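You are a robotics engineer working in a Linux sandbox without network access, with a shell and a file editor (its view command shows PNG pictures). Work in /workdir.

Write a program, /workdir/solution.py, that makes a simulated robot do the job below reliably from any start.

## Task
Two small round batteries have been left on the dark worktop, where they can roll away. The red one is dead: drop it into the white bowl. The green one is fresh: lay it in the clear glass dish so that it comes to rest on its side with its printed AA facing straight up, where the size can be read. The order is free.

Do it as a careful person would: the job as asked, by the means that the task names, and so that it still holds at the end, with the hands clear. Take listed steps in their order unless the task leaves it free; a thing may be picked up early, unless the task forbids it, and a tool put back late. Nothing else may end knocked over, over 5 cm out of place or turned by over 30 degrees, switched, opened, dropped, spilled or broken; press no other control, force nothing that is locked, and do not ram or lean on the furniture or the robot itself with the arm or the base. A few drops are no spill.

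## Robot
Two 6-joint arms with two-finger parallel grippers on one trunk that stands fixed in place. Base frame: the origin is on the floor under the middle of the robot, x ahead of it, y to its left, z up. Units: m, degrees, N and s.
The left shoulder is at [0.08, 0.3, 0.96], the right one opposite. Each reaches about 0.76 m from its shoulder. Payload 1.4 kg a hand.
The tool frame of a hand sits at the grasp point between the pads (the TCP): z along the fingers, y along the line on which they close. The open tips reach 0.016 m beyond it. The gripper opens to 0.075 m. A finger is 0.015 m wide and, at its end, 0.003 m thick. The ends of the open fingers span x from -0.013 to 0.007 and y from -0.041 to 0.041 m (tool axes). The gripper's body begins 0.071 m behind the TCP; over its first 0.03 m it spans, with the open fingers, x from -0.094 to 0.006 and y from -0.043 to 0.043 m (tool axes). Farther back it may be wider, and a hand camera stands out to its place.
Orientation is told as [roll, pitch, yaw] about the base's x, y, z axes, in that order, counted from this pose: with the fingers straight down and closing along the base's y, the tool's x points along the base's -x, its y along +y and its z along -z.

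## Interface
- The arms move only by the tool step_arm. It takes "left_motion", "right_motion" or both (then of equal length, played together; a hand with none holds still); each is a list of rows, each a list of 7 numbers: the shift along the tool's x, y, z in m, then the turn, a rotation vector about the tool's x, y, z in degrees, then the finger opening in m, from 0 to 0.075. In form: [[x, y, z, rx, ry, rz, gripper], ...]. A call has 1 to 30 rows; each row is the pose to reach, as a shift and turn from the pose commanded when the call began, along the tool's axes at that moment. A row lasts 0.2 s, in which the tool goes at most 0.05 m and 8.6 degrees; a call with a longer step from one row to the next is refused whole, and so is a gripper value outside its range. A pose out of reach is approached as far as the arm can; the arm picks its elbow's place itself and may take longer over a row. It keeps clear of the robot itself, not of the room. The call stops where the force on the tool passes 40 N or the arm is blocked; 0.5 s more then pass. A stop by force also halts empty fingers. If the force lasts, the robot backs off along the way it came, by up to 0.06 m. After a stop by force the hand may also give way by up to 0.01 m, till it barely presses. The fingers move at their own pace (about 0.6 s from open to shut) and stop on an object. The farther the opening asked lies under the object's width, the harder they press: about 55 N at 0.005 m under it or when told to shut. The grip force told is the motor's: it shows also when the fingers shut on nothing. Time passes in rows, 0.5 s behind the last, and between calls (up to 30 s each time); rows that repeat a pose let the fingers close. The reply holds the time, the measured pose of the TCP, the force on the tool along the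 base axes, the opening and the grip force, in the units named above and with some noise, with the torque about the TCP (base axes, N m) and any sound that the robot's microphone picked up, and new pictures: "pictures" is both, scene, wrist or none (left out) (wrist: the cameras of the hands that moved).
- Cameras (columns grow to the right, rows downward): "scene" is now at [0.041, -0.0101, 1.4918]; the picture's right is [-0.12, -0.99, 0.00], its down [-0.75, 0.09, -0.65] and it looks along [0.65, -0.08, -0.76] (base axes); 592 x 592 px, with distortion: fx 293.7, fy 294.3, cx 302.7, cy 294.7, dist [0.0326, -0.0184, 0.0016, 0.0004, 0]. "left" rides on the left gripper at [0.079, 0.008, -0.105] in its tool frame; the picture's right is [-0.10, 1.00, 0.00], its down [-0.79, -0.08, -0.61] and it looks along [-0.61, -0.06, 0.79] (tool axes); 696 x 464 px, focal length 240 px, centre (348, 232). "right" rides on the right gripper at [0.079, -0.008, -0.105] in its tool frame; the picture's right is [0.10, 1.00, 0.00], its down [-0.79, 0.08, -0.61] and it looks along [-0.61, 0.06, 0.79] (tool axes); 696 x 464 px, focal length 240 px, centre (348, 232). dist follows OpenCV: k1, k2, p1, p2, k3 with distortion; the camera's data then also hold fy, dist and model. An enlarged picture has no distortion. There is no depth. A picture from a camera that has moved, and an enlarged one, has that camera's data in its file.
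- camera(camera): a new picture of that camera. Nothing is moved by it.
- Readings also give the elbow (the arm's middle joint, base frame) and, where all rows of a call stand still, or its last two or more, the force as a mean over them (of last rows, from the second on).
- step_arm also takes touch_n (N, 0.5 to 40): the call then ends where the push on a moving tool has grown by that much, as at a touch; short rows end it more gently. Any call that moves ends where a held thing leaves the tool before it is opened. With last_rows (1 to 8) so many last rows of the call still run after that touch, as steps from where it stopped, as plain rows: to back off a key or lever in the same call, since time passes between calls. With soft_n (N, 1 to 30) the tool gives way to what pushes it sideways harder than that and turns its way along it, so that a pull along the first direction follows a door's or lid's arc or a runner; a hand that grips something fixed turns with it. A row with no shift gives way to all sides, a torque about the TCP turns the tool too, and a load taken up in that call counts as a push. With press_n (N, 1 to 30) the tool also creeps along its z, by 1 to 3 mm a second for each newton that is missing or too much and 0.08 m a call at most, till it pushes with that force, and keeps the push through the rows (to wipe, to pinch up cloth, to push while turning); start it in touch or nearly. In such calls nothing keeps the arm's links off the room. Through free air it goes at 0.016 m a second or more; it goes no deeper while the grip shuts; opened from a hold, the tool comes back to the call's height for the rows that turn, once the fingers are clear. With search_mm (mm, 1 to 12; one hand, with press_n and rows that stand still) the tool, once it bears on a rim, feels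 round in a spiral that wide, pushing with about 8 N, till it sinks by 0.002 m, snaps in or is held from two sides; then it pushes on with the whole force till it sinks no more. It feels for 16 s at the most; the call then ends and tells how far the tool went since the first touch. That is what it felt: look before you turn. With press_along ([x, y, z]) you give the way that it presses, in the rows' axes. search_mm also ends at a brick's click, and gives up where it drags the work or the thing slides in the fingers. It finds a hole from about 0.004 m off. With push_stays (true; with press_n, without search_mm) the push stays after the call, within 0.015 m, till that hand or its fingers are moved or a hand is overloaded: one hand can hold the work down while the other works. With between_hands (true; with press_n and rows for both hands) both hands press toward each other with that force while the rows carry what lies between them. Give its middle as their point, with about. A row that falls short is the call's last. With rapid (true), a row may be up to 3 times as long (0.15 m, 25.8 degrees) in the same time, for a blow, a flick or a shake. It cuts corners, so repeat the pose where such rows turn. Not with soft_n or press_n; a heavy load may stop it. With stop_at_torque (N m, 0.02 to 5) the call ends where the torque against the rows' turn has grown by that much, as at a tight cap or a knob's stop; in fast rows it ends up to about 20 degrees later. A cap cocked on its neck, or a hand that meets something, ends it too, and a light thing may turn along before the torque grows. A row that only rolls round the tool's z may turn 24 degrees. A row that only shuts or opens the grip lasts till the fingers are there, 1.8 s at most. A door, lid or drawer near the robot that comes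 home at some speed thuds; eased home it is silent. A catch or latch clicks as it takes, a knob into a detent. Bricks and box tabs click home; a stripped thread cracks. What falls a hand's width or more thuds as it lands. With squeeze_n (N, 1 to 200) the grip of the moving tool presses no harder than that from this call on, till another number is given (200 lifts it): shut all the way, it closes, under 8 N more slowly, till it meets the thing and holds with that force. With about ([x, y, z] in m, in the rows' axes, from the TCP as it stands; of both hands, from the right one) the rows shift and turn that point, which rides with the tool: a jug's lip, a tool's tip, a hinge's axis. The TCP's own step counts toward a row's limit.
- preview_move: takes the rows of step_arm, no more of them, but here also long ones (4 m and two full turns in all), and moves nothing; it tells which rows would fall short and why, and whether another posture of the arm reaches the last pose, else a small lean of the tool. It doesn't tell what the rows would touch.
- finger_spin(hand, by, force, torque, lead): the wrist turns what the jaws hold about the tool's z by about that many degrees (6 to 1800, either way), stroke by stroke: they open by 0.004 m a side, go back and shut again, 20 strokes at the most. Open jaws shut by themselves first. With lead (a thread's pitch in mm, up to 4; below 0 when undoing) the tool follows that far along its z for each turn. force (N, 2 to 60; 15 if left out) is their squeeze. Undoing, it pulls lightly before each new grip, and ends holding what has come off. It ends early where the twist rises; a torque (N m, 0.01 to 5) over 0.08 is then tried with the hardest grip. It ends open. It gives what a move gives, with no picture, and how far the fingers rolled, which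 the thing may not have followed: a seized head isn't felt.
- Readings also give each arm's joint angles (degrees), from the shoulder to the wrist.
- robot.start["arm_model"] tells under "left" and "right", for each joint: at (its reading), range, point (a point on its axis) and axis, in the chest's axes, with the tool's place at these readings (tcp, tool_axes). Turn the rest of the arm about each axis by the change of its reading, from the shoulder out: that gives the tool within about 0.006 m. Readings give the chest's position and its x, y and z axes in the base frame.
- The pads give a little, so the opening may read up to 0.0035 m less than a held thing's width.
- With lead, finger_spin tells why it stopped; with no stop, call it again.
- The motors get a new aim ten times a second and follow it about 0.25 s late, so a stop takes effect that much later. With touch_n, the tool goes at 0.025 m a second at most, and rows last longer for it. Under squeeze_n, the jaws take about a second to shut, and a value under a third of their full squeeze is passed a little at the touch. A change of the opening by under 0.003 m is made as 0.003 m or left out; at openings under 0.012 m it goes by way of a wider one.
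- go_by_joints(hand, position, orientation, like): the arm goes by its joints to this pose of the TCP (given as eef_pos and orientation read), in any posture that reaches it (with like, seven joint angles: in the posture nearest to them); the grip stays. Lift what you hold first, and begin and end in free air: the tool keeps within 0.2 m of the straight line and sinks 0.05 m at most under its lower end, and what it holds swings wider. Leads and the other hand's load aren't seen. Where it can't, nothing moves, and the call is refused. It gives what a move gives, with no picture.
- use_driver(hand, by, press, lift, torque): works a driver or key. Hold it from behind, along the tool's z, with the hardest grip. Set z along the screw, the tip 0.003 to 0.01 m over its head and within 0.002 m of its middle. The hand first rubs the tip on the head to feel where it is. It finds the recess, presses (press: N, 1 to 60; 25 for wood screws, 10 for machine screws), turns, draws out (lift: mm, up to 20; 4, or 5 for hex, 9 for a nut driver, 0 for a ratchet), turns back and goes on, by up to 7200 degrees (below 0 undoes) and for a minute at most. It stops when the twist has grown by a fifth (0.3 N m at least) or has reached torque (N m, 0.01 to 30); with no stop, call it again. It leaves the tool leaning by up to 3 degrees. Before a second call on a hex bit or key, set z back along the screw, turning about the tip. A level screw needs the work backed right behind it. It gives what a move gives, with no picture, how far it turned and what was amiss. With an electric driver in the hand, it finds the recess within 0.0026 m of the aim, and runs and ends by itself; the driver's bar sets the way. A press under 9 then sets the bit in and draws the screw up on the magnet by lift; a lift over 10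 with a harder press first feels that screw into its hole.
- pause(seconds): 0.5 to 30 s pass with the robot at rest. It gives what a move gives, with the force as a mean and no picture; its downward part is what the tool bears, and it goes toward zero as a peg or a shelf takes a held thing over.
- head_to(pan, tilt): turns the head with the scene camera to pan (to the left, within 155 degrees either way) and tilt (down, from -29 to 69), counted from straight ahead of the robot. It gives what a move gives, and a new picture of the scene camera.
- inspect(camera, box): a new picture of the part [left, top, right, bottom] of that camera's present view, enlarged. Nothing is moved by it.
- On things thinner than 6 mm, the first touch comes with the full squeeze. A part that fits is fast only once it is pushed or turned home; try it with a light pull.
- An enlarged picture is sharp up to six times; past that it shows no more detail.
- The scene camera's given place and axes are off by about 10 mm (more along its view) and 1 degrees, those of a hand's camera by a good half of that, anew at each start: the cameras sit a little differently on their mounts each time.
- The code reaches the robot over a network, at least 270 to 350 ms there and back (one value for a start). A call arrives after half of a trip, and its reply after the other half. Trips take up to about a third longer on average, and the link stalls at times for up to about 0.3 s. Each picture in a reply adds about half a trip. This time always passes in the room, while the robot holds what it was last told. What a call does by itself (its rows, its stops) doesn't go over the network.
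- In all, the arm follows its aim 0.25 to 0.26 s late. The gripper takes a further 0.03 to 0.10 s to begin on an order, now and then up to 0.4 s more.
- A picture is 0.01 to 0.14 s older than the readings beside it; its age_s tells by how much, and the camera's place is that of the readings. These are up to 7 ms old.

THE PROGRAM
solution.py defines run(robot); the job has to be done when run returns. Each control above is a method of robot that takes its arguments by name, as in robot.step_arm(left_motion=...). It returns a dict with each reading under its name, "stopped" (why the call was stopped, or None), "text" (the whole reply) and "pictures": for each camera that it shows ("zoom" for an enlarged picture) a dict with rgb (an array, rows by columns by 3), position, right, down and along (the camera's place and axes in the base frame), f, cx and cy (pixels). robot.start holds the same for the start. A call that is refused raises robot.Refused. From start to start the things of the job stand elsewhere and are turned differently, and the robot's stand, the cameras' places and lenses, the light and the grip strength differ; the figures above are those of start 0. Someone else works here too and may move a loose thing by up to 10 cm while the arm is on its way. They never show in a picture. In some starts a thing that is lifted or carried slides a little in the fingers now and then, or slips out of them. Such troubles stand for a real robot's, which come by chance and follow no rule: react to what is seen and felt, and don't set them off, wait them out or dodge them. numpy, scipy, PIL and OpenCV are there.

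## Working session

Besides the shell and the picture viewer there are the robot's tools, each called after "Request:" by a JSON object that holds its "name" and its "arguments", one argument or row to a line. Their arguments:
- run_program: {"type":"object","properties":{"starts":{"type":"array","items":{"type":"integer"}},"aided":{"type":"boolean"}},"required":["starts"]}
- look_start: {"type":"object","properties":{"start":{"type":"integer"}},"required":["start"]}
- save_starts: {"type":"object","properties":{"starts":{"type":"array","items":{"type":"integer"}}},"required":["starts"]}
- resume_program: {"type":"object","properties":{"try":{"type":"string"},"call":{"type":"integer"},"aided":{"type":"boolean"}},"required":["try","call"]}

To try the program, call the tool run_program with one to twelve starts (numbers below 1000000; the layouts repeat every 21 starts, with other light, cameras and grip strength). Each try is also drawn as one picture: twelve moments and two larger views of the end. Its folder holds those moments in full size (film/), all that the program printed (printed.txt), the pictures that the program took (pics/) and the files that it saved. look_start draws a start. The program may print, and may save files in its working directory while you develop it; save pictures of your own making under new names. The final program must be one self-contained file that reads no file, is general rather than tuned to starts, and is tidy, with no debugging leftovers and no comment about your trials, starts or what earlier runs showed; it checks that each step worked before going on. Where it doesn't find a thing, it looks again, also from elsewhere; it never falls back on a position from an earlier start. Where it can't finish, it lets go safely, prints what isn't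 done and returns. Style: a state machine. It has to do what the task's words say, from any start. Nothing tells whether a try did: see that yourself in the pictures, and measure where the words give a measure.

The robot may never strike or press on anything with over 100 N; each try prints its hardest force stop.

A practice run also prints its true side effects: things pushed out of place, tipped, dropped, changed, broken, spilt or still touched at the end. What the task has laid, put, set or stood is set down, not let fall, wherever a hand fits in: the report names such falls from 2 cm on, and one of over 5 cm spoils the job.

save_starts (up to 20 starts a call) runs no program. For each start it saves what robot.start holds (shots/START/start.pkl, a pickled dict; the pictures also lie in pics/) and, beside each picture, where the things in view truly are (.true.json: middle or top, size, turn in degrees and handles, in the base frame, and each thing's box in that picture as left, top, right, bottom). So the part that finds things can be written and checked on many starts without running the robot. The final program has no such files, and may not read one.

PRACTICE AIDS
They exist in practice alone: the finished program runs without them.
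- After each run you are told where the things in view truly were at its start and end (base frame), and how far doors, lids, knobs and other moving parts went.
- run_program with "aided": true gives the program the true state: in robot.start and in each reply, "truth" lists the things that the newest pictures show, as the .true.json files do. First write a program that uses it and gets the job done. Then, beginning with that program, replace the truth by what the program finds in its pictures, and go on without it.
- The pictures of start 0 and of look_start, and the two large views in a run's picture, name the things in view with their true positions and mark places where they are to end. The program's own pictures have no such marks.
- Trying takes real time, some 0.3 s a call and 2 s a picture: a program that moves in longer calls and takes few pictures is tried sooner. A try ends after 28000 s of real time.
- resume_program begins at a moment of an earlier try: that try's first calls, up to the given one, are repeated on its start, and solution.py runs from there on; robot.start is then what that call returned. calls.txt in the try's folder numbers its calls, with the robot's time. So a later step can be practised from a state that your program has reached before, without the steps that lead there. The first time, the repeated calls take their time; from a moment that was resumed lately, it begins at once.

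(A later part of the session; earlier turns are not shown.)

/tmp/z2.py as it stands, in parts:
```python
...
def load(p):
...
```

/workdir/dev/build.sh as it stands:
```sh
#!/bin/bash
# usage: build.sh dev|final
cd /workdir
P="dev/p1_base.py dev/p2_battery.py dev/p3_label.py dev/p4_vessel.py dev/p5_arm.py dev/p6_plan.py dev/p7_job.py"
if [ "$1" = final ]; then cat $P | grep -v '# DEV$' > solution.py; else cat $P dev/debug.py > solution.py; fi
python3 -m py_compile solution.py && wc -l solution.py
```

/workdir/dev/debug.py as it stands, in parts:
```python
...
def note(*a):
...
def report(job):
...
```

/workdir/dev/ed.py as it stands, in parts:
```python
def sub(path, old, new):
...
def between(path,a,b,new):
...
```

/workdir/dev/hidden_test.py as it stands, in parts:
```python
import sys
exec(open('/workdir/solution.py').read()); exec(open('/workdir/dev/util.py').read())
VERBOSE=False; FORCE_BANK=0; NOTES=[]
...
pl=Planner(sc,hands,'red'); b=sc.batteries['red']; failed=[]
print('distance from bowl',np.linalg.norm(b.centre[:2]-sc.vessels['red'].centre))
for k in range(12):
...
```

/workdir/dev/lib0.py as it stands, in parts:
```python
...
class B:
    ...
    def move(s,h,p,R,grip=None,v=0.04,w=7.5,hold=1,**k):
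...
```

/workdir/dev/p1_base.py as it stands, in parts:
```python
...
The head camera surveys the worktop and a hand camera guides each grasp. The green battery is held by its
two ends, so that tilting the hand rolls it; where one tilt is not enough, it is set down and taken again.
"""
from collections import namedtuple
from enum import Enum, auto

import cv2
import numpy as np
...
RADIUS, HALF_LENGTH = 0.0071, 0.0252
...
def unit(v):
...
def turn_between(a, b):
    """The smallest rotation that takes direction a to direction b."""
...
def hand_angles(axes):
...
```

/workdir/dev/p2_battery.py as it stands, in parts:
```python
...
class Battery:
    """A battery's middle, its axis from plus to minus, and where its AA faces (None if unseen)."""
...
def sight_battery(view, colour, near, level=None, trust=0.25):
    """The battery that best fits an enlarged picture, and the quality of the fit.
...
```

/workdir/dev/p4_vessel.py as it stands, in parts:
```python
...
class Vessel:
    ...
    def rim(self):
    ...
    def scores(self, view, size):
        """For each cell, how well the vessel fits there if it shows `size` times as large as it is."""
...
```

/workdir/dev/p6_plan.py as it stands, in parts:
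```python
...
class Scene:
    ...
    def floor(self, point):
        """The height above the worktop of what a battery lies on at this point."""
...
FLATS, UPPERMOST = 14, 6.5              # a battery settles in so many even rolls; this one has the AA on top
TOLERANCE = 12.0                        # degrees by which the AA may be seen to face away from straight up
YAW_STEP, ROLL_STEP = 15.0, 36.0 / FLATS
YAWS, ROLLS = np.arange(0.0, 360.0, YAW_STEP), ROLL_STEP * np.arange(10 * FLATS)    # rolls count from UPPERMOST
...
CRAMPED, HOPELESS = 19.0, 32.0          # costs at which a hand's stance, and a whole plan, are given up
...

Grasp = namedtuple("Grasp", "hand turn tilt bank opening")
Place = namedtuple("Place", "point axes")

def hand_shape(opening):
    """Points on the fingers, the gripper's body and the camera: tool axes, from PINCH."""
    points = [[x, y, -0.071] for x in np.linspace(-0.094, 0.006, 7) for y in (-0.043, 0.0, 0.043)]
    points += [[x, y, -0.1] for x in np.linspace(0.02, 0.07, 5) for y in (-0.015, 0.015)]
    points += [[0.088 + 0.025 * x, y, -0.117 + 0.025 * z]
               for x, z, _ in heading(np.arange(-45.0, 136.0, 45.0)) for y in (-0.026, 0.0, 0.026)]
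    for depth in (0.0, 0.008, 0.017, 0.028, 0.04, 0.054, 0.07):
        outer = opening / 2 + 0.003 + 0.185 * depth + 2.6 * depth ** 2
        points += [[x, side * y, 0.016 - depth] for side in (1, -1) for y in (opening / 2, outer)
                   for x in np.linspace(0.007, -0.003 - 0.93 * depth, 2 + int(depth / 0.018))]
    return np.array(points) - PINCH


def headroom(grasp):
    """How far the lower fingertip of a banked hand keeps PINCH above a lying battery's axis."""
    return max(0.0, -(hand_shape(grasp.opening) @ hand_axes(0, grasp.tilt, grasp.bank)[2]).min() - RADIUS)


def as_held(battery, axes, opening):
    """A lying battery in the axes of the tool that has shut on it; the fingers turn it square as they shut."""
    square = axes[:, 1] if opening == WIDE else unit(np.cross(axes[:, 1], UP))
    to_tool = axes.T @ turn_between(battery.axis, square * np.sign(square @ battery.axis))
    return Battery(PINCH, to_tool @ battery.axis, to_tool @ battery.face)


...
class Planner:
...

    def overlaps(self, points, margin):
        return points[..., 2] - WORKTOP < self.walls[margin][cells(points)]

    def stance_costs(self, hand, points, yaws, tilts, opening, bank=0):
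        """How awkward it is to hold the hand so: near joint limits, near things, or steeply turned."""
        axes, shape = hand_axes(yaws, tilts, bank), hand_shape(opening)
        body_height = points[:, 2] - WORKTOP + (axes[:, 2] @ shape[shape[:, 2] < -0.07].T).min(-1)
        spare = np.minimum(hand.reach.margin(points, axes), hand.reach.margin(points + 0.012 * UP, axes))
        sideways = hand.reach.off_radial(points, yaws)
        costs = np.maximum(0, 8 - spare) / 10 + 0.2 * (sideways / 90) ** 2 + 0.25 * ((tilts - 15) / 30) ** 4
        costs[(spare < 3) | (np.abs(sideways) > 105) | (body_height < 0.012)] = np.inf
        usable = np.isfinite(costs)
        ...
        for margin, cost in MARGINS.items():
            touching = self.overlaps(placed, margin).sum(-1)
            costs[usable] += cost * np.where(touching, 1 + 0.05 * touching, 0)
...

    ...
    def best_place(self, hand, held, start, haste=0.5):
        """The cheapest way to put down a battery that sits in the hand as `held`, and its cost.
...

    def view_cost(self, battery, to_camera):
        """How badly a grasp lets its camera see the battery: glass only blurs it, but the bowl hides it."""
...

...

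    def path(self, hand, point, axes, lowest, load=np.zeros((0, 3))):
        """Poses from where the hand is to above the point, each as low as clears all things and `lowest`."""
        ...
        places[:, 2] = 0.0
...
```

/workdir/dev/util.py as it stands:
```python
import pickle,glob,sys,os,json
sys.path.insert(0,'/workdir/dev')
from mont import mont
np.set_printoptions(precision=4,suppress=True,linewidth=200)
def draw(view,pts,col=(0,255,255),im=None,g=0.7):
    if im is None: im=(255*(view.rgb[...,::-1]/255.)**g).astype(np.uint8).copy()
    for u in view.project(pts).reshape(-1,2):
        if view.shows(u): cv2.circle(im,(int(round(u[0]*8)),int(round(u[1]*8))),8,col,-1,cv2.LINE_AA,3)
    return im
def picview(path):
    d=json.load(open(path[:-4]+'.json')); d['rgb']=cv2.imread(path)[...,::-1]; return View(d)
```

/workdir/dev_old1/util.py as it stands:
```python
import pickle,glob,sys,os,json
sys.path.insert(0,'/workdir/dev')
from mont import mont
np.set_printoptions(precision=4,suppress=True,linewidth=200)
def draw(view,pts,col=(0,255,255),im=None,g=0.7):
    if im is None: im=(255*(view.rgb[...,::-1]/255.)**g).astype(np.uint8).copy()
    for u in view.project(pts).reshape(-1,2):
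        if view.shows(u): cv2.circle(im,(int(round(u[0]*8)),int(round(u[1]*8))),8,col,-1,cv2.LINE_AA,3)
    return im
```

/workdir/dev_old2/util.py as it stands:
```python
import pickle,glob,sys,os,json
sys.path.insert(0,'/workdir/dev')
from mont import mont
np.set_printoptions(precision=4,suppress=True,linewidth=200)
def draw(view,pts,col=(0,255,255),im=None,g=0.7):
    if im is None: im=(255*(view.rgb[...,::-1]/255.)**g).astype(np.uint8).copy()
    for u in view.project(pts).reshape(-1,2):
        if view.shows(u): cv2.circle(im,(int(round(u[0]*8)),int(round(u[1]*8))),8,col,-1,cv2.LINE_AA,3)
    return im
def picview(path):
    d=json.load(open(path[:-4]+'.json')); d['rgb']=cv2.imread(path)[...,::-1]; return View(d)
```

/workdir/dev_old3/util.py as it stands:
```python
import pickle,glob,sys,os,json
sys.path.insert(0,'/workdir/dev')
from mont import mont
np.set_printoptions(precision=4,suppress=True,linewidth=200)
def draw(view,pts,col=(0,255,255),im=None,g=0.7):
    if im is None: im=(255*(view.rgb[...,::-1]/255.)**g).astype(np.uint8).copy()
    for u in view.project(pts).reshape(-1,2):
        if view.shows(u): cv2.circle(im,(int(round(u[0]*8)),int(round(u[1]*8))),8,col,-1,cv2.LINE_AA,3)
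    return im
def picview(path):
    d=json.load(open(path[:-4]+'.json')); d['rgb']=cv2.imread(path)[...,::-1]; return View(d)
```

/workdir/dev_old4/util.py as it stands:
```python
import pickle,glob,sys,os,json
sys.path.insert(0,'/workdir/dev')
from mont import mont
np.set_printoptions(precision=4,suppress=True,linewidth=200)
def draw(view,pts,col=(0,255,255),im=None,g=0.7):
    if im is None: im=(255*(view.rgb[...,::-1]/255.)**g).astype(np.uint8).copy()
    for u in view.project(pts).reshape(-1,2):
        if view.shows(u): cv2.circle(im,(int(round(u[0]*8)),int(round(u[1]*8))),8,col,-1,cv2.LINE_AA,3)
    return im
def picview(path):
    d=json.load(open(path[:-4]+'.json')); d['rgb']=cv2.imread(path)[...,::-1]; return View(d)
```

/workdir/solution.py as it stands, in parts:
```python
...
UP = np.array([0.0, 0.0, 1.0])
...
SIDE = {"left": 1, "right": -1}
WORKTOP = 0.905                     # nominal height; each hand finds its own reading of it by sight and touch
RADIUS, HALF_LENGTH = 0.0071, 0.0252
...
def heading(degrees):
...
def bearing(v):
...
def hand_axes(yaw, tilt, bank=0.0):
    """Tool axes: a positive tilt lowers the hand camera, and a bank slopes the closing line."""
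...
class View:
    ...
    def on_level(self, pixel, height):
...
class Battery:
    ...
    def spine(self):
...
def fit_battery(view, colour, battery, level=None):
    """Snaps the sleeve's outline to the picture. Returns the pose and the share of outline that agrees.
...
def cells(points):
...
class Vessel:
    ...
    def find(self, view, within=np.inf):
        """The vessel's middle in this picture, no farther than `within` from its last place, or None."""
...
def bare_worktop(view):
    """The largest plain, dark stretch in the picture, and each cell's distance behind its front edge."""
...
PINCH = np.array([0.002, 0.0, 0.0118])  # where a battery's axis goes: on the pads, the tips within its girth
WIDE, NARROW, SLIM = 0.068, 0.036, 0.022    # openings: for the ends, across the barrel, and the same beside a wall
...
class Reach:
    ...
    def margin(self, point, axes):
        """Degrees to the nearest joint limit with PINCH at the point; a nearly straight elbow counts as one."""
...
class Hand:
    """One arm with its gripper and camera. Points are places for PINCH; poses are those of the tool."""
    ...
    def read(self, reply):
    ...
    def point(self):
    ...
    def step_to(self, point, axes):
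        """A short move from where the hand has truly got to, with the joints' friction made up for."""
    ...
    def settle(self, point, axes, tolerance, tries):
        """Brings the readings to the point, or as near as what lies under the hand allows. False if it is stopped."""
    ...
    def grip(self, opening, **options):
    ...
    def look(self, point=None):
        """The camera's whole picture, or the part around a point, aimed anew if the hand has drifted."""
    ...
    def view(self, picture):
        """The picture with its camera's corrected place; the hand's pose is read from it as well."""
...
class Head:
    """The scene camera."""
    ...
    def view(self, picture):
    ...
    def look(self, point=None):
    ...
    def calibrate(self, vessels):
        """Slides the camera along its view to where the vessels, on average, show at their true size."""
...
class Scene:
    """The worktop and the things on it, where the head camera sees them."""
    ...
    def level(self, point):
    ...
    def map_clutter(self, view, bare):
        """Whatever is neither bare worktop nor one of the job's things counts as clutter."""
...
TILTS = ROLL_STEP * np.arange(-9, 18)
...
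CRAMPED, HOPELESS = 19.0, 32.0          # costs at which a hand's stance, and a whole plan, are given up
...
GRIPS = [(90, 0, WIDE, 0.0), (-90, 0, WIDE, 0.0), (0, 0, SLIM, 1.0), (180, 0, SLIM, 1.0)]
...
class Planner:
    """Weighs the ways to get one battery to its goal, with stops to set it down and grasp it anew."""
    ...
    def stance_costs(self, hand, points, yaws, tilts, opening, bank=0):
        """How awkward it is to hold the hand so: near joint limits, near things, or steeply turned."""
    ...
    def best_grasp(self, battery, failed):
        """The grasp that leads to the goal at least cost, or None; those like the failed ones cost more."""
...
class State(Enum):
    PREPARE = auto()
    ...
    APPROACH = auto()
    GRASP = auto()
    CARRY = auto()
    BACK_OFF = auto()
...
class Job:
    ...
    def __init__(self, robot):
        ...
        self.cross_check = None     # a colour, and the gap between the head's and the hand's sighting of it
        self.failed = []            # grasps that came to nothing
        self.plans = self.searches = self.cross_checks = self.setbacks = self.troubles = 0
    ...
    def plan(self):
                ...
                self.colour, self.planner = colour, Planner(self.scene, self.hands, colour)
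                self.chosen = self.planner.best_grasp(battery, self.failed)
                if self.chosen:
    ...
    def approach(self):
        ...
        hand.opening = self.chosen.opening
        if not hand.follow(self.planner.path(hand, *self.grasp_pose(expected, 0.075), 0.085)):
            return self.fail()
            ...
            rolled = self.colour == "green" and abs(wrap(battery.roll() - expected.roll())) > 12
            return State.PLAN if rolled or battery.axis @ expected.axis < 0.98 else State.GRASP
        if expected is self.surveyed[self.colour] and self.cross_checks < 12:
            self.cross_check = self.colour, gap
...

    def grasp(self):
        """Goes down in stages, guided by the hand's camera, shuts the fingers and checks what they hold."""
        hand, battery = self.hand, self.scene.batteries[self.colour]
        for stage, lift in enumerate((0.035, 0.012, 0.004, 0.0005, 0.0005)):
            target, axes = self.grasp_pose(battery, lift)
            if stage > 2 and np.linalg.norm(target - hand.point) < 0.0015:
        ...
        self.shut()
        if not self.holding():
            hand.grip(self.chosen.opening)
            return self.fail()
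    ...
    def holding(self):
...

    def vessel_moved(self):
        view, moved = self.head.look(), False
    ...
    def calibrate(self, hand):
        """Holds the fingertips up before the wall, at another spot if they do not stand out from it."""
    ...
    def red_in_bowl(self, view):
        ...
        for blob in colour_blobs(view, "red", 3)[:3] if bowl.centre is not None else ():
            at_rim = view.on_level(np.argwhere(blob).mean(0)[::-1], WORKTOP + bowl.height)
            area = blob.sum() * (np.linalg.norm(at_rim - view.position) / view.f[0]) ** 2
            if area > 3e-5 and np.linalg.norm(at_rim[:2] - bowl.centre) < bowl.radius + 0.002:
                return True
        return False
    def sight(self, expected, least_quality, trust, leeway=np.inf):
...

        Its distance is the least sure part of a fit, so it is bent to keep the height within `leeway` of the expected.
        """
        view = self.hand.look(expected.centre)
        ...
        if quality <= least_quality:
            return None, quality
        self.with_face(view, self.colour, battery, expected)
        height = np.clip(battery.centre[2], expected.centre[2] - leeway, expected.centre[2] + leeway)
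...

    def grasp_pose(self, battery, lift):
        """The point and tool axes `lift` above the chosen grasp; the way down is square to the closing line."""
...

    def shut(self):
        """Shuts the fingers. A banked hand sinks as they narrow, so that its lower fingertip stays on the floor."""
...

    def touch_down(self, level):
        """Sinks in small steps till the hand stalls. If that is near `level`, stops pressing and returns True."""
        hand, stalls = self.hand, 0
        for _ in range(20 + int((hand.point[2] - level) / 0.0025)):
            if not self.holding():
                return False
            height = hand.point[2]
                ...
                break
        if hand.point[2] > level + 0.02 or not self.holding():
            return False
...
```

View /workdir/runs/028_start438/film.png

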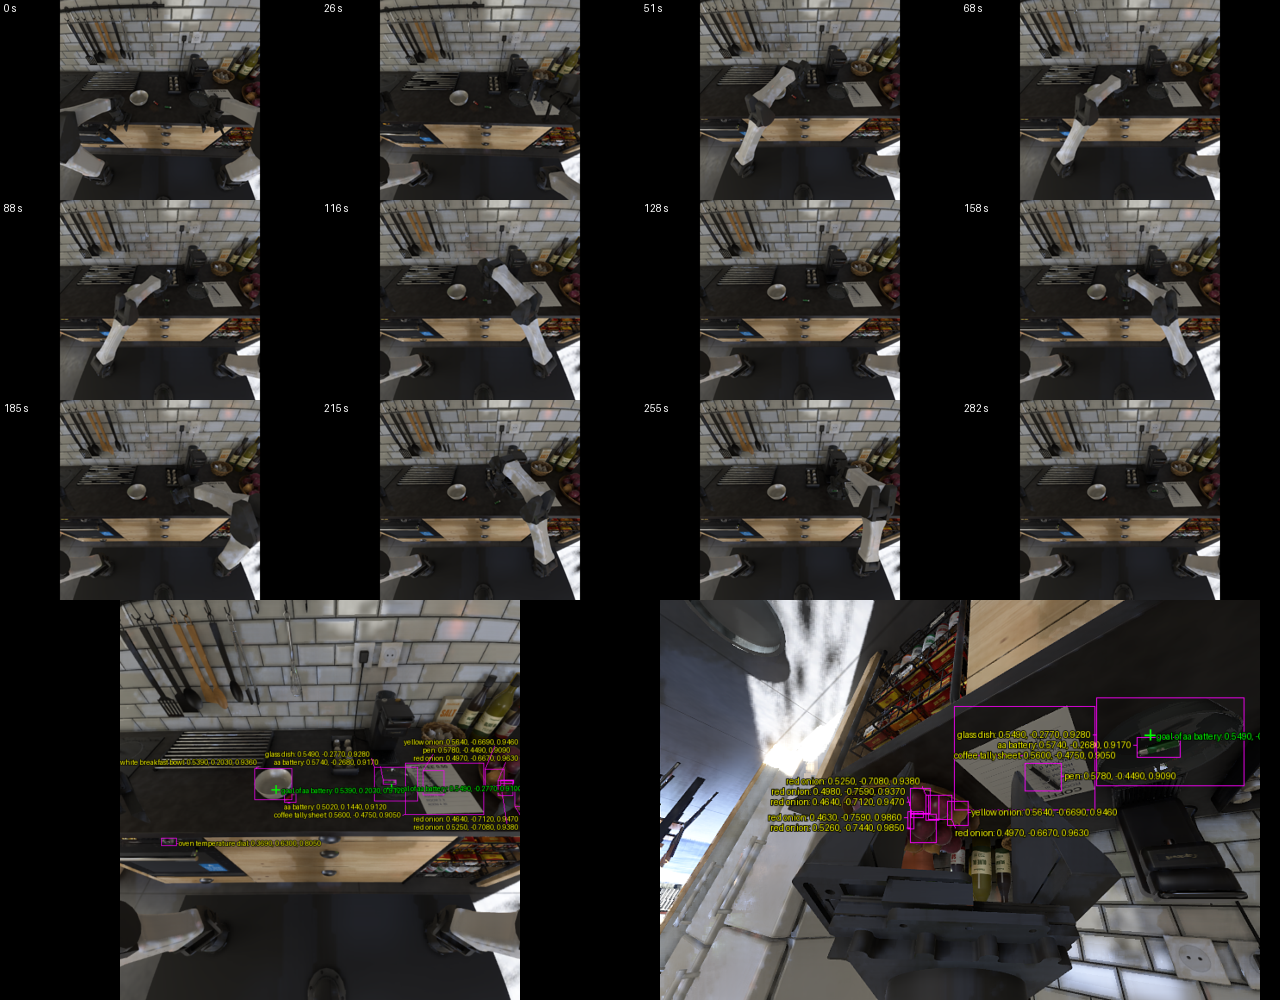

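```bash
cd /workdir; P=runs/028_start438/pics; python3 dev/mont.py 4 0.45 0.7 $P/{013,019,021,027,032,037,042,053}_zoom.png; sed -n 12,39p runs/028_start438/calls.txt | tr '\n' ';'; ls runs/028_start438/film
```

```text
12 50.5 s step_arm;13 50.8 s camera;14 51.8 s inspect;15 55.6 s step_arm;16 55.9 s inspect;17 59.1 s step_arm;18 60.7 s step_arm;19 62.3 s step_arm;20 62.6 s inspect;21 65.2 s step_arm;22 66.7 s step_arm;23 68.1 s step_arm;24 68.4 s inspect;25 70.8 s step_arm;26 72.3 s step_arm;27 73.9 s step_arm;28 74.4 s inspect;29 77.3 s step_arm;30 79.3 s step_arm;31 81.4 s step_arm;32 81.7 s inspect;33 83.9 s step_arm;34 87.5 s step_arm;35 89.2 s step_arm;36 91.0 s step_arm;37 94.4 s step_arm;38 100.9 s step_arm;39 102.2 s head_to;00_0s.png
01_26s.png
02_51s.png
03_68s.png
04_88s.png
05_116s.png
06_128s.png
07_158s.png
08_185s.png
09_215s.png
10_255s.png
11_282s.png
```

View /workdir/pics/a.png

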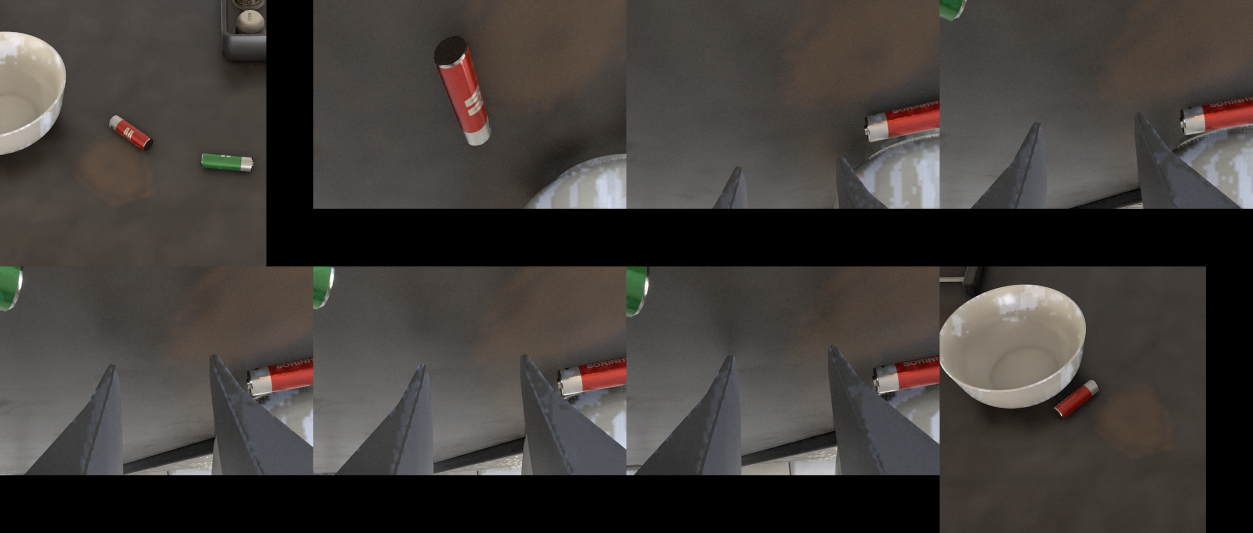

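```bash
cd /workdir; cat > dev/under_test.py <<'EOF'
import sys
exec(open('/workdir/solution.py').read()); exec(open('/workdir/dev/util.py').read())
VERBOSE=False; FORCE_BANK=0; NOTES=[]
class R: pass
P='/workdir/runs/028_start438/pics/'
st=pickle.load(open('/workdir/shots/18/start.pkl','rb')); r=R(); r.start=st
hands=[Hand(r,n) for n in SIDE]; sc=Scene(); v=picview(P+'052_scene.png')
h=Head(r); h.whole=v; h.calibrate(sc.vessels.values())
bare,sc.inland=bare_worktop(v)
for ve in sc.vessels.values(): ve.centre=ve.find(v); print(ve.name,ve.centre)
for c,f in (('red','053'),('green','054')):
    z=picview(P+f+'_zoom.png'); z.position=z.position+h.error*z.axes[2]
    place=z.on_level(z.size/2,WORKTOP+RADIUS)
    b,q=sight_battery(z,c,Battery(place,heading(0.)),sc.level(place)); b.face=UP; sc.batteries[c]=b; print(c,b.centre,bearing(b.axis),q)
sc.map_clutter(v,bare)
pl=Planner(sc,hands,'red'); b=sc.batteries['red']; failed=[]
print('distance from bowl',np.linalg.norm(b.centre[:2]-sc.vessels['red'].centre), bearing(sc.vessels['red'].centre-b.centre[:2]))
print(pl.best_grasp(b,[]))
pts=np.tile(b.centre,(len(TILTS),1)); CRAMPED=100
print(np.round(TILTS)[4::2])
for hand in hands:
  for swing,bank,op,gc in GRIPS[:4]:
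    yaws=np.full(len(TILTS),bearing(b.axis)+swing)
    print(hand.name,swing,round(op,3),np.round(pl.stance_costs(hand,pts,yaws,TILTS,op,bank),1)[4::2], np.round(hand.reach.margin(pts,hand_axes(yaws,TILTS,bank)))[4::2])
EOF
python3 dev/under_test.py; sed -n 60,200p dev/p2_battery.py
```

```text
white bowl [0.538 0.198]
glass dish [ 0.552 -0.282]
red [0.5008 0.1401 0.9115] 139.7002977584984 0.9821428571428571
green [ 0.4808 -0.0309  0.911 ] 83.6786690788975 0.9285714285714286
distance from bowl 0.06886847065254843 57.265889548236764
None
[-13.  -8.  -3.   3.   8.  13.  18.  23.  28.  33.  39.  44.]
left 90 0.068 [inf inf inf inf inf inf inf inf inf inf inf inf] [ 17.  14.  11.   7.   3.  -2.  -8. -17. -24. -27. -29. -33.]
left -90 0.068 [ inf  inf  inf  inf  inf 25.2 24.8 22.8 22.6 22.  21.8 20.6] [-16. -14.  -6.   1.   6.  10.  13.  16.  19.  21.  22.  24.]
left 0 0.022 [inf inf inf inf inf inf inf inf inf inf inf inf] [-38. -38. -39. -40. -41. -42. -43. -44. -45. -47. -48. -49.]
left 180 0.022 [ inf  inf  inf  inf  inf 26.  25.5 25.1 25.  25.2 25.5 26. ] [-19. -16. -12.  -9.   7.  15.  21.  26.  30.  34.  38.  41.]
right 90 0.068 [inf inf inf inf inf inf inf inf inf inf inf inf] [-57. -57. -57. -57. -57. -57. -58. -58. -58. -58. -59. -59.]
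right -90 0.068 [ inf  inf  inf  inf  inf  inf  inf  inf  inf  inf  inf 20.5] [-16. -12.  -8.  -5.  -5.  -5.  -5.  -5.  -5.  -5.   1.  13.]
right 0 0.022 [inf inf inf inf inf inf inf inf inf inf inf inf] [ -6.  -6.  -7.  -7.  -8.  -8.  -9. -10. -11. -13. -14. -16.]
right 180 0.022 [inf inf inf inf inf inf inf inf inf inf inf inf] [-8. -7. -7. -7. -6. -6. -6. -6. -7. -7. -8. -9.]


def guess_battery(view, blob, axes):
    """The pose, among the given axes, whose sleeve has the blob's size and shape."""
    area, middle, spread = moments(cv2.convexHull(np.argwhere(blob)[:, ::-1].astype(np.int32)))
    ray = view.ray(middle)
    sleeve_middle = view.position + 0.2 * ray
    shapes = []
    for axis in axes:
        trial = Battery(sleeve_middle - axis * np.mean(SLEEVE), axis)
        shapes.append(moments(cv2.convexHull(
            view.project(trial.outline(view.position, 6)).reshape(-1, 2).astype(np.float32))))
    best = int(np.argmin([np.linalg.norm(shape[2] - spread) for shape in shapes]))
    distance = 0.2 * np.sqrt(shapes[best][0] / area)
    sleeve_middle = view.position + distance * ray + 0.2 * (ray - view.ray(shapes[best][1]))
    return Battery(sleeve_middle - axes[best] * np.mean(SLEEVE), axes[best])


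def cap_contrast(view, battery):
    """How strongly stripes along the barrel show where the metal cap of the plus end should be."""
    across = RADIUS * unit(np.cross(battery.axis, view.position - battery.centre))
    points = (battery.centre + np.linspace(-0.0225, -0.016, 9)[:, None, None] * battery.axis
              + np.linspace(-1.5, 1.5, 13)[:, None] * across)
    profile = np.median(np.sqrt(sample(view.rgb.mean(-1), view.project(points)) + 5), 0)
    return np.log(np.abs(np.diff(profile, 2)).sum() + 0.01)


def edge_offsets(image, points, normals, reach):
    """How far along each normal the image falls most steeply, and by how much."""
    steps = np.arange(-reach - 1, reach + 1.1, 0.5)
    profile = sample(image, points[..., None, :] + steps[:, None] * normals[..., None, :])
    fall = profile[..., :-2] - profile[..., 2:]
    peak = fall[..., 1:-1].argmax(-1)[..., None] + 1
    before, at, after = (np.take_along_axis(fall, peak + k, -1)[..., 0] for k in (-1, 0, 1))
    fine = np.clip((after - before) / np.maximum(2 * (2 * at - before - after), 1e-6), -0.5, 0.5)
    return steps[1:-1][peak[..., 0]] + 0.5 * fine, at


def fit_battery(view, colour, battery, level=None):
    """Snaps the sleeve's outline to the picture. Returns the pose and the share of outline that agrees.

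    The axis is drawn towards lying level, and the middle towards the height `level` if given.
    The colour's bleeding past the true edge is fitted along with the pose.
    """
    strength = colourfulness(view, colour)
    radius = RADIUS * view.f[0] / np.linalg.norm(battery.centre - view.position)
    image = cv2.GaussianBlur(np.sqrt(np.maximum(strength, 0) + 6), (0, 0), 0.5 + radius / 60)
    noise = 0.25 + radius / 120
    for reach in (0.5, 0.3, 0.15, 0.1):
        points = view.project(battery.outline(view.position))
        tangents = unit(np.gradient(points, axis=1))
        normals = tangents[..., ::-1] * [1, -1]
        normals *= np.sign((normals[0, 0] @ (points[0, 0] - points[2, -1])))
        offsets, falls = edge_offsets(image, points, normals, max(2.0, round(reach * radius)))
        edges = points + offsets[..., None] * normals
        weights = np.clip(falls / max(np.median(falls), 0.05), 0, 1) * view.shows(points, 2)
        start, sideways = battery, unit(np.cross(UP, battery.axis))

        def pose(x):
            return Battery(start.centre + 0.001 * x[:3], unit(start.axis + 0.02 * (x[3] * sideways + x[4] * UP)))

        def misses(x):
            return ((view.project(pose(x).outline(view.position)) - edges) * normals).sum(-1) + x[5]

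        def residuals(x):
            miss = misses(x) / noise
            robust = np.sign(miss) * np.sqrt(np.log1p(miss ** 2)) * weights
            lying = pose(x).axis[2] / (0.05 if level is None else 0.005)
            height = 0.0 if level is None else (pose(x).centre[2] - level) / 0.001
            return np.r_[robust.ravel(), lying, height, x[5] / 0.3]

        x = least_squares(residuals, np.zeros(6), method="lm", max_nfev=120).x
        battery = pose(x)
    return battery, float(np.mean((np.abs(misses(x)) < 3 * noise) & (weights > 0.3) & (falls > 0.15)))


def sight_battery(view, colour, near, level=None, trust=0.25):
    """The battery that best fits an enlarged picture, and the quality of the fit.

    `near` is the expected pose, tried beside the blobs; `trust` is its say in which end is which.
    """
    radius = RADIUS * view.f[0] / np.linalg.norm(near.centre - view.position)
    blobs = [blob for blob in colour_blobs(view, colour, int(radius / 4) + 1)[:3] if blob.sum() > 1.5 * radius ** 2]
    guesses = [guess_battery(view, blob, heading(np.arange(0.0, 180.0, 5.0))) for blob in blobs] + [near]
    best, best_quality = near, 0.0
    for guess in guesses:
        battery, quality = fit_battery(view, colour, guess, level)
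        if VERBOSE: print("     fit", colour, np.round(battery.centre * 1000, 1), np.round(bearing(battery.axis), 1), np.round(battery.axis[2], 3), round(quality, 2), guess is near, "caps", round(cap_contrast(view, battery) - cap_contrast(view, battery.reversed()), 2))  # DEV
        if quality > best_quality and abs(battery.centre[2] - near.centre[2]) < 0.04:
            best, best_quality = battery, quality
        if best_quality > 0.8:
            break
    return max(best, best.reversed(), key=lambda b: cap_contrast(view, b) + trust * b.axis @ near.axis), best_quality
```

```bash
cd /workdir; python3 dev/trace.py runs/028_start446 2>&1 | tail -30; awk '{printf "%s:%s ",$1,substr($4,1,4)}' runs/028_start446/calls.txt | tr ' ' '\n' | grep -E "head|go_b" | tr '\n' ' '
```

```text
016 [0.527 0.07 ] yaw 96 roll 44 True 0.93 | 061 [0.554 0.074] yaw 97 roll -109 True 0.95 | 101 [0.554 0.074] yaw 97 roll -108 True 0.95 | 157 [0.526 0.291] yaw 3 roll -47 True 0.88 | 165 [0.526 0.291] yaw 3 roll -48 True 0.89 | 221 [0.47  0.064] yaw -177 roll -112 True 0.93 | 229 [0.47  0.064] yaw -177 roll -112 True 0.95 | 274 [ 0.432 -0.007] yaw 165 roll 145 False 0.95 | 323 [ 0.422 -0.006] yaw -74 roll -169 False 1.0 | 369 [0.438 0.002] yaw -12 roll 164 False 0.93 | 414 [0.415 0.005] yaw -86 roll 115 True 0.91 | 463 [0.529 0.296] yaw -178 roll 59 True 0.82 | 471 [0.53  0.296] yaw -178 roll 59 True 0.84 | 525 [ 0.381 -0.188] yaw 31 roll 29 True 0.89 | 562 [ 0.399 -0.169] yaw 94 roll 32 True 0.93 | 597 [ 0.414 -0.174] yaw 94 roll 2 True 0.91 | 9:head 43:go_b 45:head 79:head 128:head 136:head 189:head 197:head 240:head 288:head 333:head 378:head 426:head 434:head 487:head 524:head 559:head 
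```

```bash
cd /workdir; cat > /tmp/t.py <<'EOF'
exec(open('/workdir/solution.py').read()); exec(open('/workdir/dev/util.py').read())
P='/workdir/runs/028_start438/pics/'
z=picview(P+'019_zoom.png'); place=z.on_level(z.size/2,WORKTOP+RADIUS)
b,q=sight_battery(z,'red',Battery(place,heading(-131.))); print(b.centre,bearing(b.axis),q)
for f in ('021','027','032','037'):
    z=picview(P+f+'_zoom.png')
    s,q=sight_battery(z,'red',b,trust=10); print(f,s.centre,bearing(s.axis),q, fit_battery(z,'red',b)[1])
EOF
python3 /tmp/t.py; cat dev/p3_label.py | head -70; ls runs | awk -F_ '{print $1}' | uniq -c | tr '\n' ' '; du -sh runs; df -h /workdir | tail -1
```

```text
[0.5065 0.0628 0.907 ] -128.675634552083 0.9464285714285714
021 [0.4957 0.1547 0.8906] 143.5043995266912 0.5714285714285714 0.0
027 [0.4831 0.1427 0.8995] -42.525784470735196 0.4642857142857143 0.0
032 [0.4899 0.1467 0.8985] -145.01570242716483 0.2857142857142857 0.017857142857142856
037 [0.4812 0.1377 0.9019] 165.35372275964093 0.39285714285714285 0.0


ALONG = np.arange(-0.013, 0.023, 0.0002)
AROUND = np.arange(-70, 71)
OVERREAD = 3.2                      # degrees by which print on a barrel seen from its side reads as turned away


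def label_pattern():
    """The white print on the unrolled sleeve: a row per degree, the AA's middle in row 180."""
    sheet = np.zeros((360, len(ALONG)), np.float32)

    def fill(corners, value):
        points = [((0.001 * mm - ALONG[0]) / 0.0002, 180 + degrees) for mm, degrees in corners]
        cv2.fillPoly(sheet, [np.int32(np.round(8 * np.array(points)))], value, shift=3)

    for middle in (-1.0, 4.6):
        fill([(middle - 2.6, 40), (middle - 1.6, -40), (middle + 1.6, -40), (middle + 2.6, 40)], 1)
        fill([(middle - 0.35, 14), (middle, -22), (middle + 0.35, 14)], 0)
        fill([(middle - 0.55, 40), (middle - 0.45, 29), (middle + 0.45, 29), (middle + 0.55, 40)], 0)
    spans = (-9.9, -8.9), (-8.2, -3.5), (-2.9, 0.9), (1.8, 5.9), (6.6, 10.5), (11.4, 15.4), (15.4, 19.8)
    for letter, span in zip("IONBURY", spans):
        glyph = cv2.putText(np.zeros((90, 90), np.uint8), letter, (10, 70), cv2.FONT_HERSHEY_SIMPLEX, 2, 1, 9)
        left, top, width, height = cv2.boundingRect(glyph)
        first, last = np.searchsorted(ALONG, 0.001 * np.array(span))
        sheet[231:270, first:last] = cv2.resize(np.float32(glyph[top:top + height, left:left + width]),
                                                (int(last - first), 39), interpolation=cv2.INTER_AREA)
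    return sheet


def lettering(sheet):
    """Keeps what changes along the barrel within a few millimetres, as print does and highlights do not."""
    return ndimage.gaussian_filter(sheet, (1.5, 1.5)) - ndimage.gaussian_filter(sheet, (1.5, 20))


LABEL = lettering(label_pattern())


def read_label(view, battery):
    """The direction in which the AA faces, and whether any print was seen.

    With no print in sight, the direction is the middle of those that would hide it.
    """
    pixel = view.project(battery.surface(view.position, ALONG, AROUND[:, None]))
    red, green = (sample(view.rgb[..., k], pixel) for k in (0, 1))
    greenness = np.clip((green - red) / (green + 10), 0, 1)
    plain = ndimage.gaussian_filter(np.percentile(greenness, 80, axis=1), 2)[:, None]
    weight = np.cos(np.radians(AROUND))[:, None] ** 2 * view.shows(pixel)
    seen = -lettering(greenness)
    angles = np.arange(-180, 180)
    expected = 0.8 * plain * LABEL[(180 + AROUND - angles[:, None]) % 360]
    slid = np.stack([np.roll(seen, slide, 1) for slide in range(-6, 7, 2)], -1)
    match = np.tensordot(weight * expected, slid, 2).max(-1)
    gain = (2 * match - (weight * expected ** 2).sum((1, 2))) / (weight * plain ** 2).sum()
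    printed = gain.max() > 0.0006
    angle = angles[gain.argmax()] if printed else 155.0
    angle -= OVERREAD * unit(np.cross(UP, battery.centre - view.position)) @ battery.axis
    if VERBOSE: print("label", angle, gain.max())  # DEV
    return unit(battery.surface(view.position, np.array(0.0), angle) - battery.centre), printed
      1 003      11 004       1 005       1 006       1 007       1 008       1 009       1 010       1 011       2 012       6 013       8 014       3 015       3 016       7 017      11 018      12 019       3 020      10 021       1 022       1 023       1 024       6 025       3 026      12 027      12 028 4.5G	runs
/dev/vda        252G  5.9G   76G   8% /
```

```bash
cd /workdir/dev; cat > /tmp/e.py <<'EOF'
from ed import *
# vessel geometry
between('p4_vessel.py','    def hides(self, points, eye):','    def scores(self, view, size):','''    def gaps(self, points):
        """How far these points lie outside the wall at their own height, and how far above the rim."""
        radius, height = np.linalg.norm(points[..., :2] - self.centre, axis=-1), points[..., 2] - WORKTOP
        return radius - np.interp(height, *self.wall.T[::-1]), height - self.height

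    def hides(self, points, eye):
        """The share of these points that lie behind the wall, or nearly so, as seen from the eye."""
        outside, above = self.gaps(points + np.linspace(0.1, 1, 40)[:, None, None] * (eye - points))
        return ((np.abs(outside) < 0.004) & (above < 0.003)).any(0).mean()

''')
EOF
cat ed.py; PYTHONPATH=. python3 /tmp/e.py; grep -n -A14 "def gaps" p4_vessel.py
```

```text
def sub(path, old, new):
    path='/workdir/dev/'+path; s=open(path).read(); assert s.count(old)==1,(path,old,s.count(old)); open(path,'w').write(s.replace(old,new))
def between(path,a,b,new):
    path='/workdir/dev/'+path; s=open(path).read(); i=s.index(a); j=s.index(b,i) if b else len(s); open(path,'w').write(s[:i]+new+s[j:])
64:    def gaps(self, points):
65-        """How far these points lie outside the wall at their own height, and how far above the rim."""
66-        radius, height = np.linalg.norm(points[..., :2] - self.centre, axis=-1), points[..., 2] - WORKTOP
67-        return radius - np.interp(height, *self.wall.T[::-1]), height - self.height
68-
69-    def hides(self, points, eye):
70-        """The share of these points that lie behind the wall, or nearly so, as seen from the eye."""
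71-        outside, above = self.gaps(points + np.linspace(0.1, 1, 40)[:, None, None] * (eye - points))
72-        return ((np.abs(outside) < 0.004) & (above < 0.003)).any(0).mean()
73-
74-    def scores(self, view, size):
75-        """For each cell, how well the vessel fits there if it shows `size` times as large as it is."""
76-        score = sum(weight * circle_evidence(view, size * radius, WORKTOP + height)
77-                    for radius, height, weight in self.circles)
78-        image, _ = top_view(view, WORKTOP + self.height)
```

```bash
cd /workdir/dev; cat > /tmp/e.py <<'EOF'
from ed import *
sub('p1_base.py','from collections import namedtuple\nfrom enum import Enum, auto\n','from enum import Enum, auto\nfrom typing import NamedTuple\n')
sub('p1_base.py','''two ends, so that tilting the hand rolls it; where one tilt is not enough, it is set down and taken again.
''','''two ends, so that tilting the hand rolls it; where one tilt is not enough, it is set down and taken again.
A battery that lies too close to something to be grasped is first pushed into the open.
''')
between('p6_plan.py','Grasp = namedtuple(','def hand_shape(opening):','''PUSH_COST, PUSH_GAP = 4.0, 0.009        # the cost of any push, and how far short of the battery it begins


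class Grasp(NamedTuple):
    """A way to take a lying battery; `turn` is the hand's yaw from the battery's axis."""
    hand: Hand
    turn: float
    tilt: float
    bank: float
    opening: float

    def axes(self, battery):
        return hand_axes(bearing(battery.axis) + self.turn, self.tilt, self.bank)

    def pose(self, battery, lift):
        """The point and tool axes `lift` above the grasp; the way down is square to the closing line.

        The lower fingertip of a banked hand meets the floor early, which keeps the hand that much higher.
        """
        axes = self.axes(battery)
        upward = UP - axes[2, 1] * axes[:, 1]
        headroom = max(0.0, -(hand_shape(self.opening) @ axes[2]).min() - RADIUS)
        if self.opening == WIDE:
            axes = turn_between(axes[:, 1], battery.axis * np.sign(battery.axis @ axes[:, 1])) @ axes
        return battery.centre + (lift + headroom) * upward / upward[2], axes


class Push(NamedTuple):
    """A way to slide a lying battery with the shut fingertips, which begin at `start` from its middle."""
    hand: Hand
    turn: float
    tilt: float
    axes: np.ndarray
    start: np.ndarray
    stroke: np.ndarray
    opening: float = NARROW

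    def pose(self, battery, lift):
        """The point and tool axes `lift` above the start; the way down is along the fingers."""
        return battery.centre + self.start + lift * self.axes[:, 2] / self.axes[2, 2], self.axes


class Place(NamedTuple):
    point: np.ndarray
    axes: np.ndarray


''')
between('p6_plan.py','def headroom(grasp):','def as_held(','''def repeat_cost(move, failed):
    """What a grasp or push costs for being like those that came to nothing."""
    return sum(old.hand is move.hand and old.turn == move.turn and abs(old.tilt - move.tilt) < 12
               for old in failed) ** 1.5


''')
between('p6_plan.py','    def overlaps(self, points, margin):','        axes, shape = hand_axes(yaws','''    def overlaps(self, points, margin, under=False):
        """Which points come within the margin of something. The room under a rim is free only with `under`."""
        overlapping = points[..., 2] - WORKTOP < self.walls[margin][cells(points)]
        for vessel in self.scene.vessels.values() if under else ():
            outside, above = vessel.gaps(points)
            near = np.linalg.norm(points[..., :2] - vessel.centre, axis=-1) < vessel.radius + 0.008 + margin
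            overlapping = np.where(near, np.maximum(outside - 0.004, above) < margin, overlapping)
        return overlapping

    def stance_costs(self, hand, points, yaws, tilts, opening, bank=0, under=False):
        """How awkward it is to hold the hand so: near joint limits, near things, or steeply turned."""
''')
sub('p6_plan.py','touching = self.overlaps(placed, margin).sum(-1)','touching = self.overlaps(placed, margin, under).sum(-1)')
between('p6_plan.py','    def view_cost(self','    def path(self','''    def view_cost(self, battery, eye):
        """How badly the battery shows from there: glass only blurs it, but the bowl hides it."""
        sight_line = battery.centre + np.outer(np.linspace(0.2, 1, 25), eye - battery.centre)
        hidden = self.scene.vessels["red"].hides(battery.spine(), eye + 0.012 * UP)
        return 0.6 * self.overlaps(sight_line, 0.002).any() + 6 * hidden

    def grasps(self, battery):
        """Each grasp that a hand can get to, with what its stance, its hold and its view cost."""
        points = np.tile(battery.centre, (len(TILTS), 1))
        for hand in self.hands:
            for swing, bank, opening, grip_cost in GRIPS:
                yaws = np.full(len(TILTS), bearing(battery.axis) + swing)
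                costs = self.stance_costs(hand, points, yaws, TILTS, opening, bank) + grip_cost
                eyes = points + hand_axes(yaws, TILTS, bank) @ (hand.camera.position - PINCH)
                for k in np.flatnonzero(np.isfinite(costs)):
                    yield Grasp(hand, swing, TILTS[k], bank, opening), costs[k] + self.view_cost(battery, eyes[k])

    def slides(self, battery):
        """Each free way along or across the battery: its direction, how far to go, and the cost of a grasp there."""
        for way in heading(bearing(battery.axis) + np.arange(0, 360, 90)):
            for length in (0.045, 0.075):
                swept = battery.spine() + np.linspace(0.01, length + 0.01, 12)[:, None, None] * way
                if not self.overlaps(swept, 0.002, True).any() and self.scene.inland[cells(swept[-1])].min() > 0.04:
                    slid = Battery(battery.centre + length * way, battery.axis)
                    yield way, length, min((cost for _, cost in self.grasps(slid)), default=np.inf)

    def best_push(self, battery, failed, least):
        """The cheapest push, with the grasp that follows it, or None if none costs less than `least`."""
        turns, tilts, banks = (grid.ravel() for grid in np.meshgrid(YAWS, (-15, 0, 15, 30, 44), range(-45, 46, 15)))
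        yaws, shape, best = bearing(battery.axis) + turns, hand_shape(0.0), None
        axes = hand_axes(yaws, tilts, banks)
        for way, length, grasp_cost in self.slides(battery):
            leads = (way @ axes @ shape[shape[:, 2] > -0.015].T).max(-1)
            starts = -np.outer(leads + PUSH_GAP + max(RADIUS, HALF_LENGTH * abs(way @ battery.axis)), way)
            stroke = (PUSH_GAP + length) * way
            for hand in self.hands:
                costs = np.max([self.stance_costs(hand, battery.centre + starts + share * stroke, yaws, tilts, 0.0,
                                                  banks, True) for share in np.linspace(0, 1, 6)], axis=0)
                costs += PUSH_COST + grasp_cost + (leads / 0.01) ** 2 + 0.5 * (banks / 45) ** 2
                for k in np.flatnonzero(costs < least):
                    push = Push(hand, turns[k], tilts[k], axes[k], starts[k], stroke)
                    eye = push.pose(battery, HOVER)[0] + axes[k] @ (hand.camera.position - PINCH)
                    cost = costs[k] + repeat_cost(push, failed) + self.view_cost(battery, eye)
                    if cost < least:
                        best, least = push, cost
        if VERBOSE: print("  push", best and (best.hand.name, np.round(hand_angles(best.axes)), best.turn, best.start, best.stroke), round(least, 2))  # DEV
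        return best

    def best_move(self, battery, failed):
        """The grasp that leads to the goal at least cost, or a push if that grasp is too awkward; None if neither."""
        best, least, awkwardness = None, HOPELESS, HOPELESS
        for grasp, cost in self.grasps(battery):
            cost += repeat_cost(grasp, failed)
            if cost < least:
                held = as_held(battery, grasp.axes(battery), grasp.opening)
                in_all = cost + self.best_place(grasp.hand, held, battery.centre)[1]
                if in_all < least:
                    best, least, awkwardness = grasp, in_all, cost
        if VERBOSE: print("  grasp", best and (best.hand.name, *np.round(best[1:], 3).tolist()), round(awkwardness, 2), round(least, 2), len(self.spots))  # DEV
        if awkwardness > PUSH_COST + 1 and not self.scene.floor(battery.centre):
            return self.best_push(battery, failed, awkwardness) or best
        return best

''')
sub('p6_plan.py','''TOLERANCE = 12.0   ''','''HOVER = 0.075                           # how high above a battery the hand stops for its first look
TOLERANCE = 12.0   ''')
# job
sub('p7_job.py','    GRASP = auto()\n','    PUSH = auto()\n    GRASP = auto()\n')
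sub('p7_job.py','self.planner.best_grasp(battery, self.failed)','self.planner.best_move(battery, self.failed)')
sub('p7_job.py','*self.grasp_pose(expected, 0.075)','*self.chosen.pose(expected, HOVER)')
sub('p7_job.py','''            return State.PLAN if rolled or battery.axis @ expected.axis < 0.98 else State.GRASP
''','''            if rolled or battery.axis @ expected.axis < 0.98:
                return State.PLAN
            return State.PUSH if isinstance(self.chosen, Push) else State.GRASP
''')
sub('p7_job.py','''    def grasp(self):
''','''    def push(self):
        """Slides the battery into the open with the shut fingertips, which come and go along their own length."""
        hand, push, battery = self.hand, self.chosen, self.scene.batteries[self.colour]
        hand.grip(0.0)
        lowered = all(hand.settle(*push.pose(battery, lift), 0.001 + lift / 6, 3) for lift in (0.045, 0.02, 0.008))
        if lowered and self.touch_down(battery.centre[2], 0.008):
            stops = hand.point + 0.001 * UP + np.outer(np.linspace(0.1, 1, 10), push.stroke)
            for stop in stops:
                if not hand.step_to(stop, push.axes) or np.linalg.norm(stop - hand.point) > 0.015:
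                    break
                if VERBOSE: hand.look(hand.point); report(self)  # DEV
        hand.step_to(hand.point - 0.08 * push.axes[:, 2], push.axes)
        note("PUSHED", lowered)  # DEV
        self.failed.append(push)
        return State.WITHDRAW

    def grasp(self):
''')
sub('p7_job.py','target, axes = self.grasp_pose(battery, lift)','target, axes = self.chosen.pose(battery, lift)')
between('p7_job.py','    def grasp_pose(self','    def shut(self','')
sub('p7_job.py','''        self.failed = []            # grasps that came to nothing''','''        self.failed = []            # pushes, and grasps that came to nothing, since a battery was last carried''')
sub('p7_job.py','''    def touch_down(self, level):
        """Sinks in small steps till the hand stalls. If that is near `level`, stops pressing and returns True."""
        hand, stalls = self.hand, 0
        for _ in range(20 + int((hand.point[2] - level) / 0.0025)):
            if not self.holding():
''','''    def touch_down(self, level, leeway=0.02):
        """Sinks in small steps till the hand stalls. If that is near `level`, stops pressing and returns True."""
        hand, stalls = self.hand, 0
        for _ in range(20 + int((hand.point[2] - level) / 0.0025)):
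            if self.dropped():
''')
sub('p7_job.py','''        if hand.point[2] > level + 0.02 or not self.holding():''','''        if hand.point[2] > level + leeway or self.dropped():''')
sub('p7_job.py','''    def vessel_moved(self):''','''    def dropped(self):
        return self.held is not None and not self.holding()

    def vessel_moved(self):''')
sub('p7_job.py','''            if not self.holding():
                note("LOST in carry")''','''            if self.dropped():
                note("LOST in carry")''')
sub('p7_job.py','''        if not self.holding():
            note("LOST in release")''','''        if self.dropped():
            note("LOST in release")''')
sub('p7_job.py','''        Its distance is the least sure part of a fit, so it is bent to keep the height within `leeway` of the expected.
''','''        A poor fit away from the expected place has no quality at all. The distance is the least sure part of a fit,
        so it is bent to keep the height within `leeway` of the expected.
''')
sub('p7_job.py','''            return None, quality
''','''            aside = np.cross(unit(battery.centre - view.position), expected.centre - view.position)
            return None, quality * (np.linalg.norm(aside) < 0.025)
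''')
sub('p7_job.py','''            at_rim = view.on_level(np.argwhere(blob).mean(0)[::-1], WORKTOP + bowl.height)
            area = blob.sum() * (np.linalg.norm(at_rim - view.position) / view.f[0]) ** 2
            if area > 3e-5 and np.linalg.norm(at_rim[:2] - bowl.centre) < bowl.radius + 0.002:
''','''            past_rim = view.on_level(np.argwhere(blob).mean(0)[::-1], WORKTOP + bowl.height - 0.008)
            area = blob.sum() * (np.linalg.norm(past_rim - view.position) / view.f[0]) ** 2
            if area > 3e-5 and np.linalg.norm(past_rim[:2] - bowl.centre) < bowl.radius - 0.003:
''')
EOF
PYTHONPATH=. python3 /tmp/e.py; sed -n '/^GRIPS = /,/^class Grasp/p' p6_plan.py; cd ..; dev/build.sh final; awk 'length>120' solution.py
sed -i 's/print(pl.best_grasp(b,\[\]))/import time; t0=time.time(); m=pl.best_move(b,[]); print(time.time()-t0, m and (m.hand.name, m[1:], hand_angles(m.axes))); print(list(pl.slides(b)))\nz=picview(P+"053_zoom.png"); z.position=z.position+h.error*z.axes[2]; bw=sc.vessels["red"]; im=None\nfor hh in (0.0,0.007,0.016,0.025,0.035,0.045,0.063): im=draw(z,np.r_[bw.centre,WORKTOP+hh]+(np.interp(hh,*bw.wall.T[::-1])+0.004)*heading(np.arange(100,300,5.)),im=im)\ncv2.imwrite("pics\/a.png",im); sys.exit()/' dev/under_test.py; python3 dev/under_test.py
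```

```text
GRIPS = [(90, 0, WIDE, 0.0), (-90, 0, WIDE, 0.0), (0, 0, SLIM, 1.0), (180, 0, SLIM, 1.0)]
GRIPS += [(end + skew, 0, NARROW + 0.0003 * abs(skew), (skew / 22) ** 2)
          for skew in range(-40, 41, 10) for end in (0, 180)]
GRIPS += [(end + skew, bank, 0.028 + 0.0003 * abs(skew), 1 + (skew / 22) ** 2 + (bank / 12) ** 2)
          for bank in (20, -20, 28, -28, 35, -35) for skew in range(-30, 31, 15) for end in (0, 180)]

PUSH_COST, PUSH_GAP = 4.0, 0.009        # the cost of any push, and how far short of the battery it begins


class Grasp(NamedTuple):
1483 solution.py
white bowl [0.538 0.198]
glass dish [ 0.552 -0.282]
red [0.5008 0.1401 0.9115] 139.7002977584984 0.9821428571428571
green [ 0.4808 -0.0309  0.911 ] 83.6786690788975 0.9285714285714286
distance from bowl 0.06886847065254843 57.265889548236764
2.2787983417510986 ('left', (np.float64(195.0), np.int64(15), array([[-0.818 ,  0.3701,  0.4404],
       [ 0.5298,  0.783 ,  0.326 ],
       [-0.2241,  0.5   , -0.8365]]), array([ 0.0322, -0.0273, -0.    ]), array([-0.0641,  0.0543,  0.    ]), 0.036), array([-25.2997,  15.    ,  30.    ]))
[(array([-0.7627,  0.6468,  0.    ]), 0.045, np.float64(30.267883117243038)), (array([-0.7627,  0.6468,  0.    ]), 0.075, np.float64(2.6045347052477856)), (array([ 0.7627, -0.6468,  0.    ]), 0.045, np.float64(14.581906306135036)), (array([ 0.7627, -0.6468,  0.    ]), 0.075, np.float64(5.8807029758320315))]
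```

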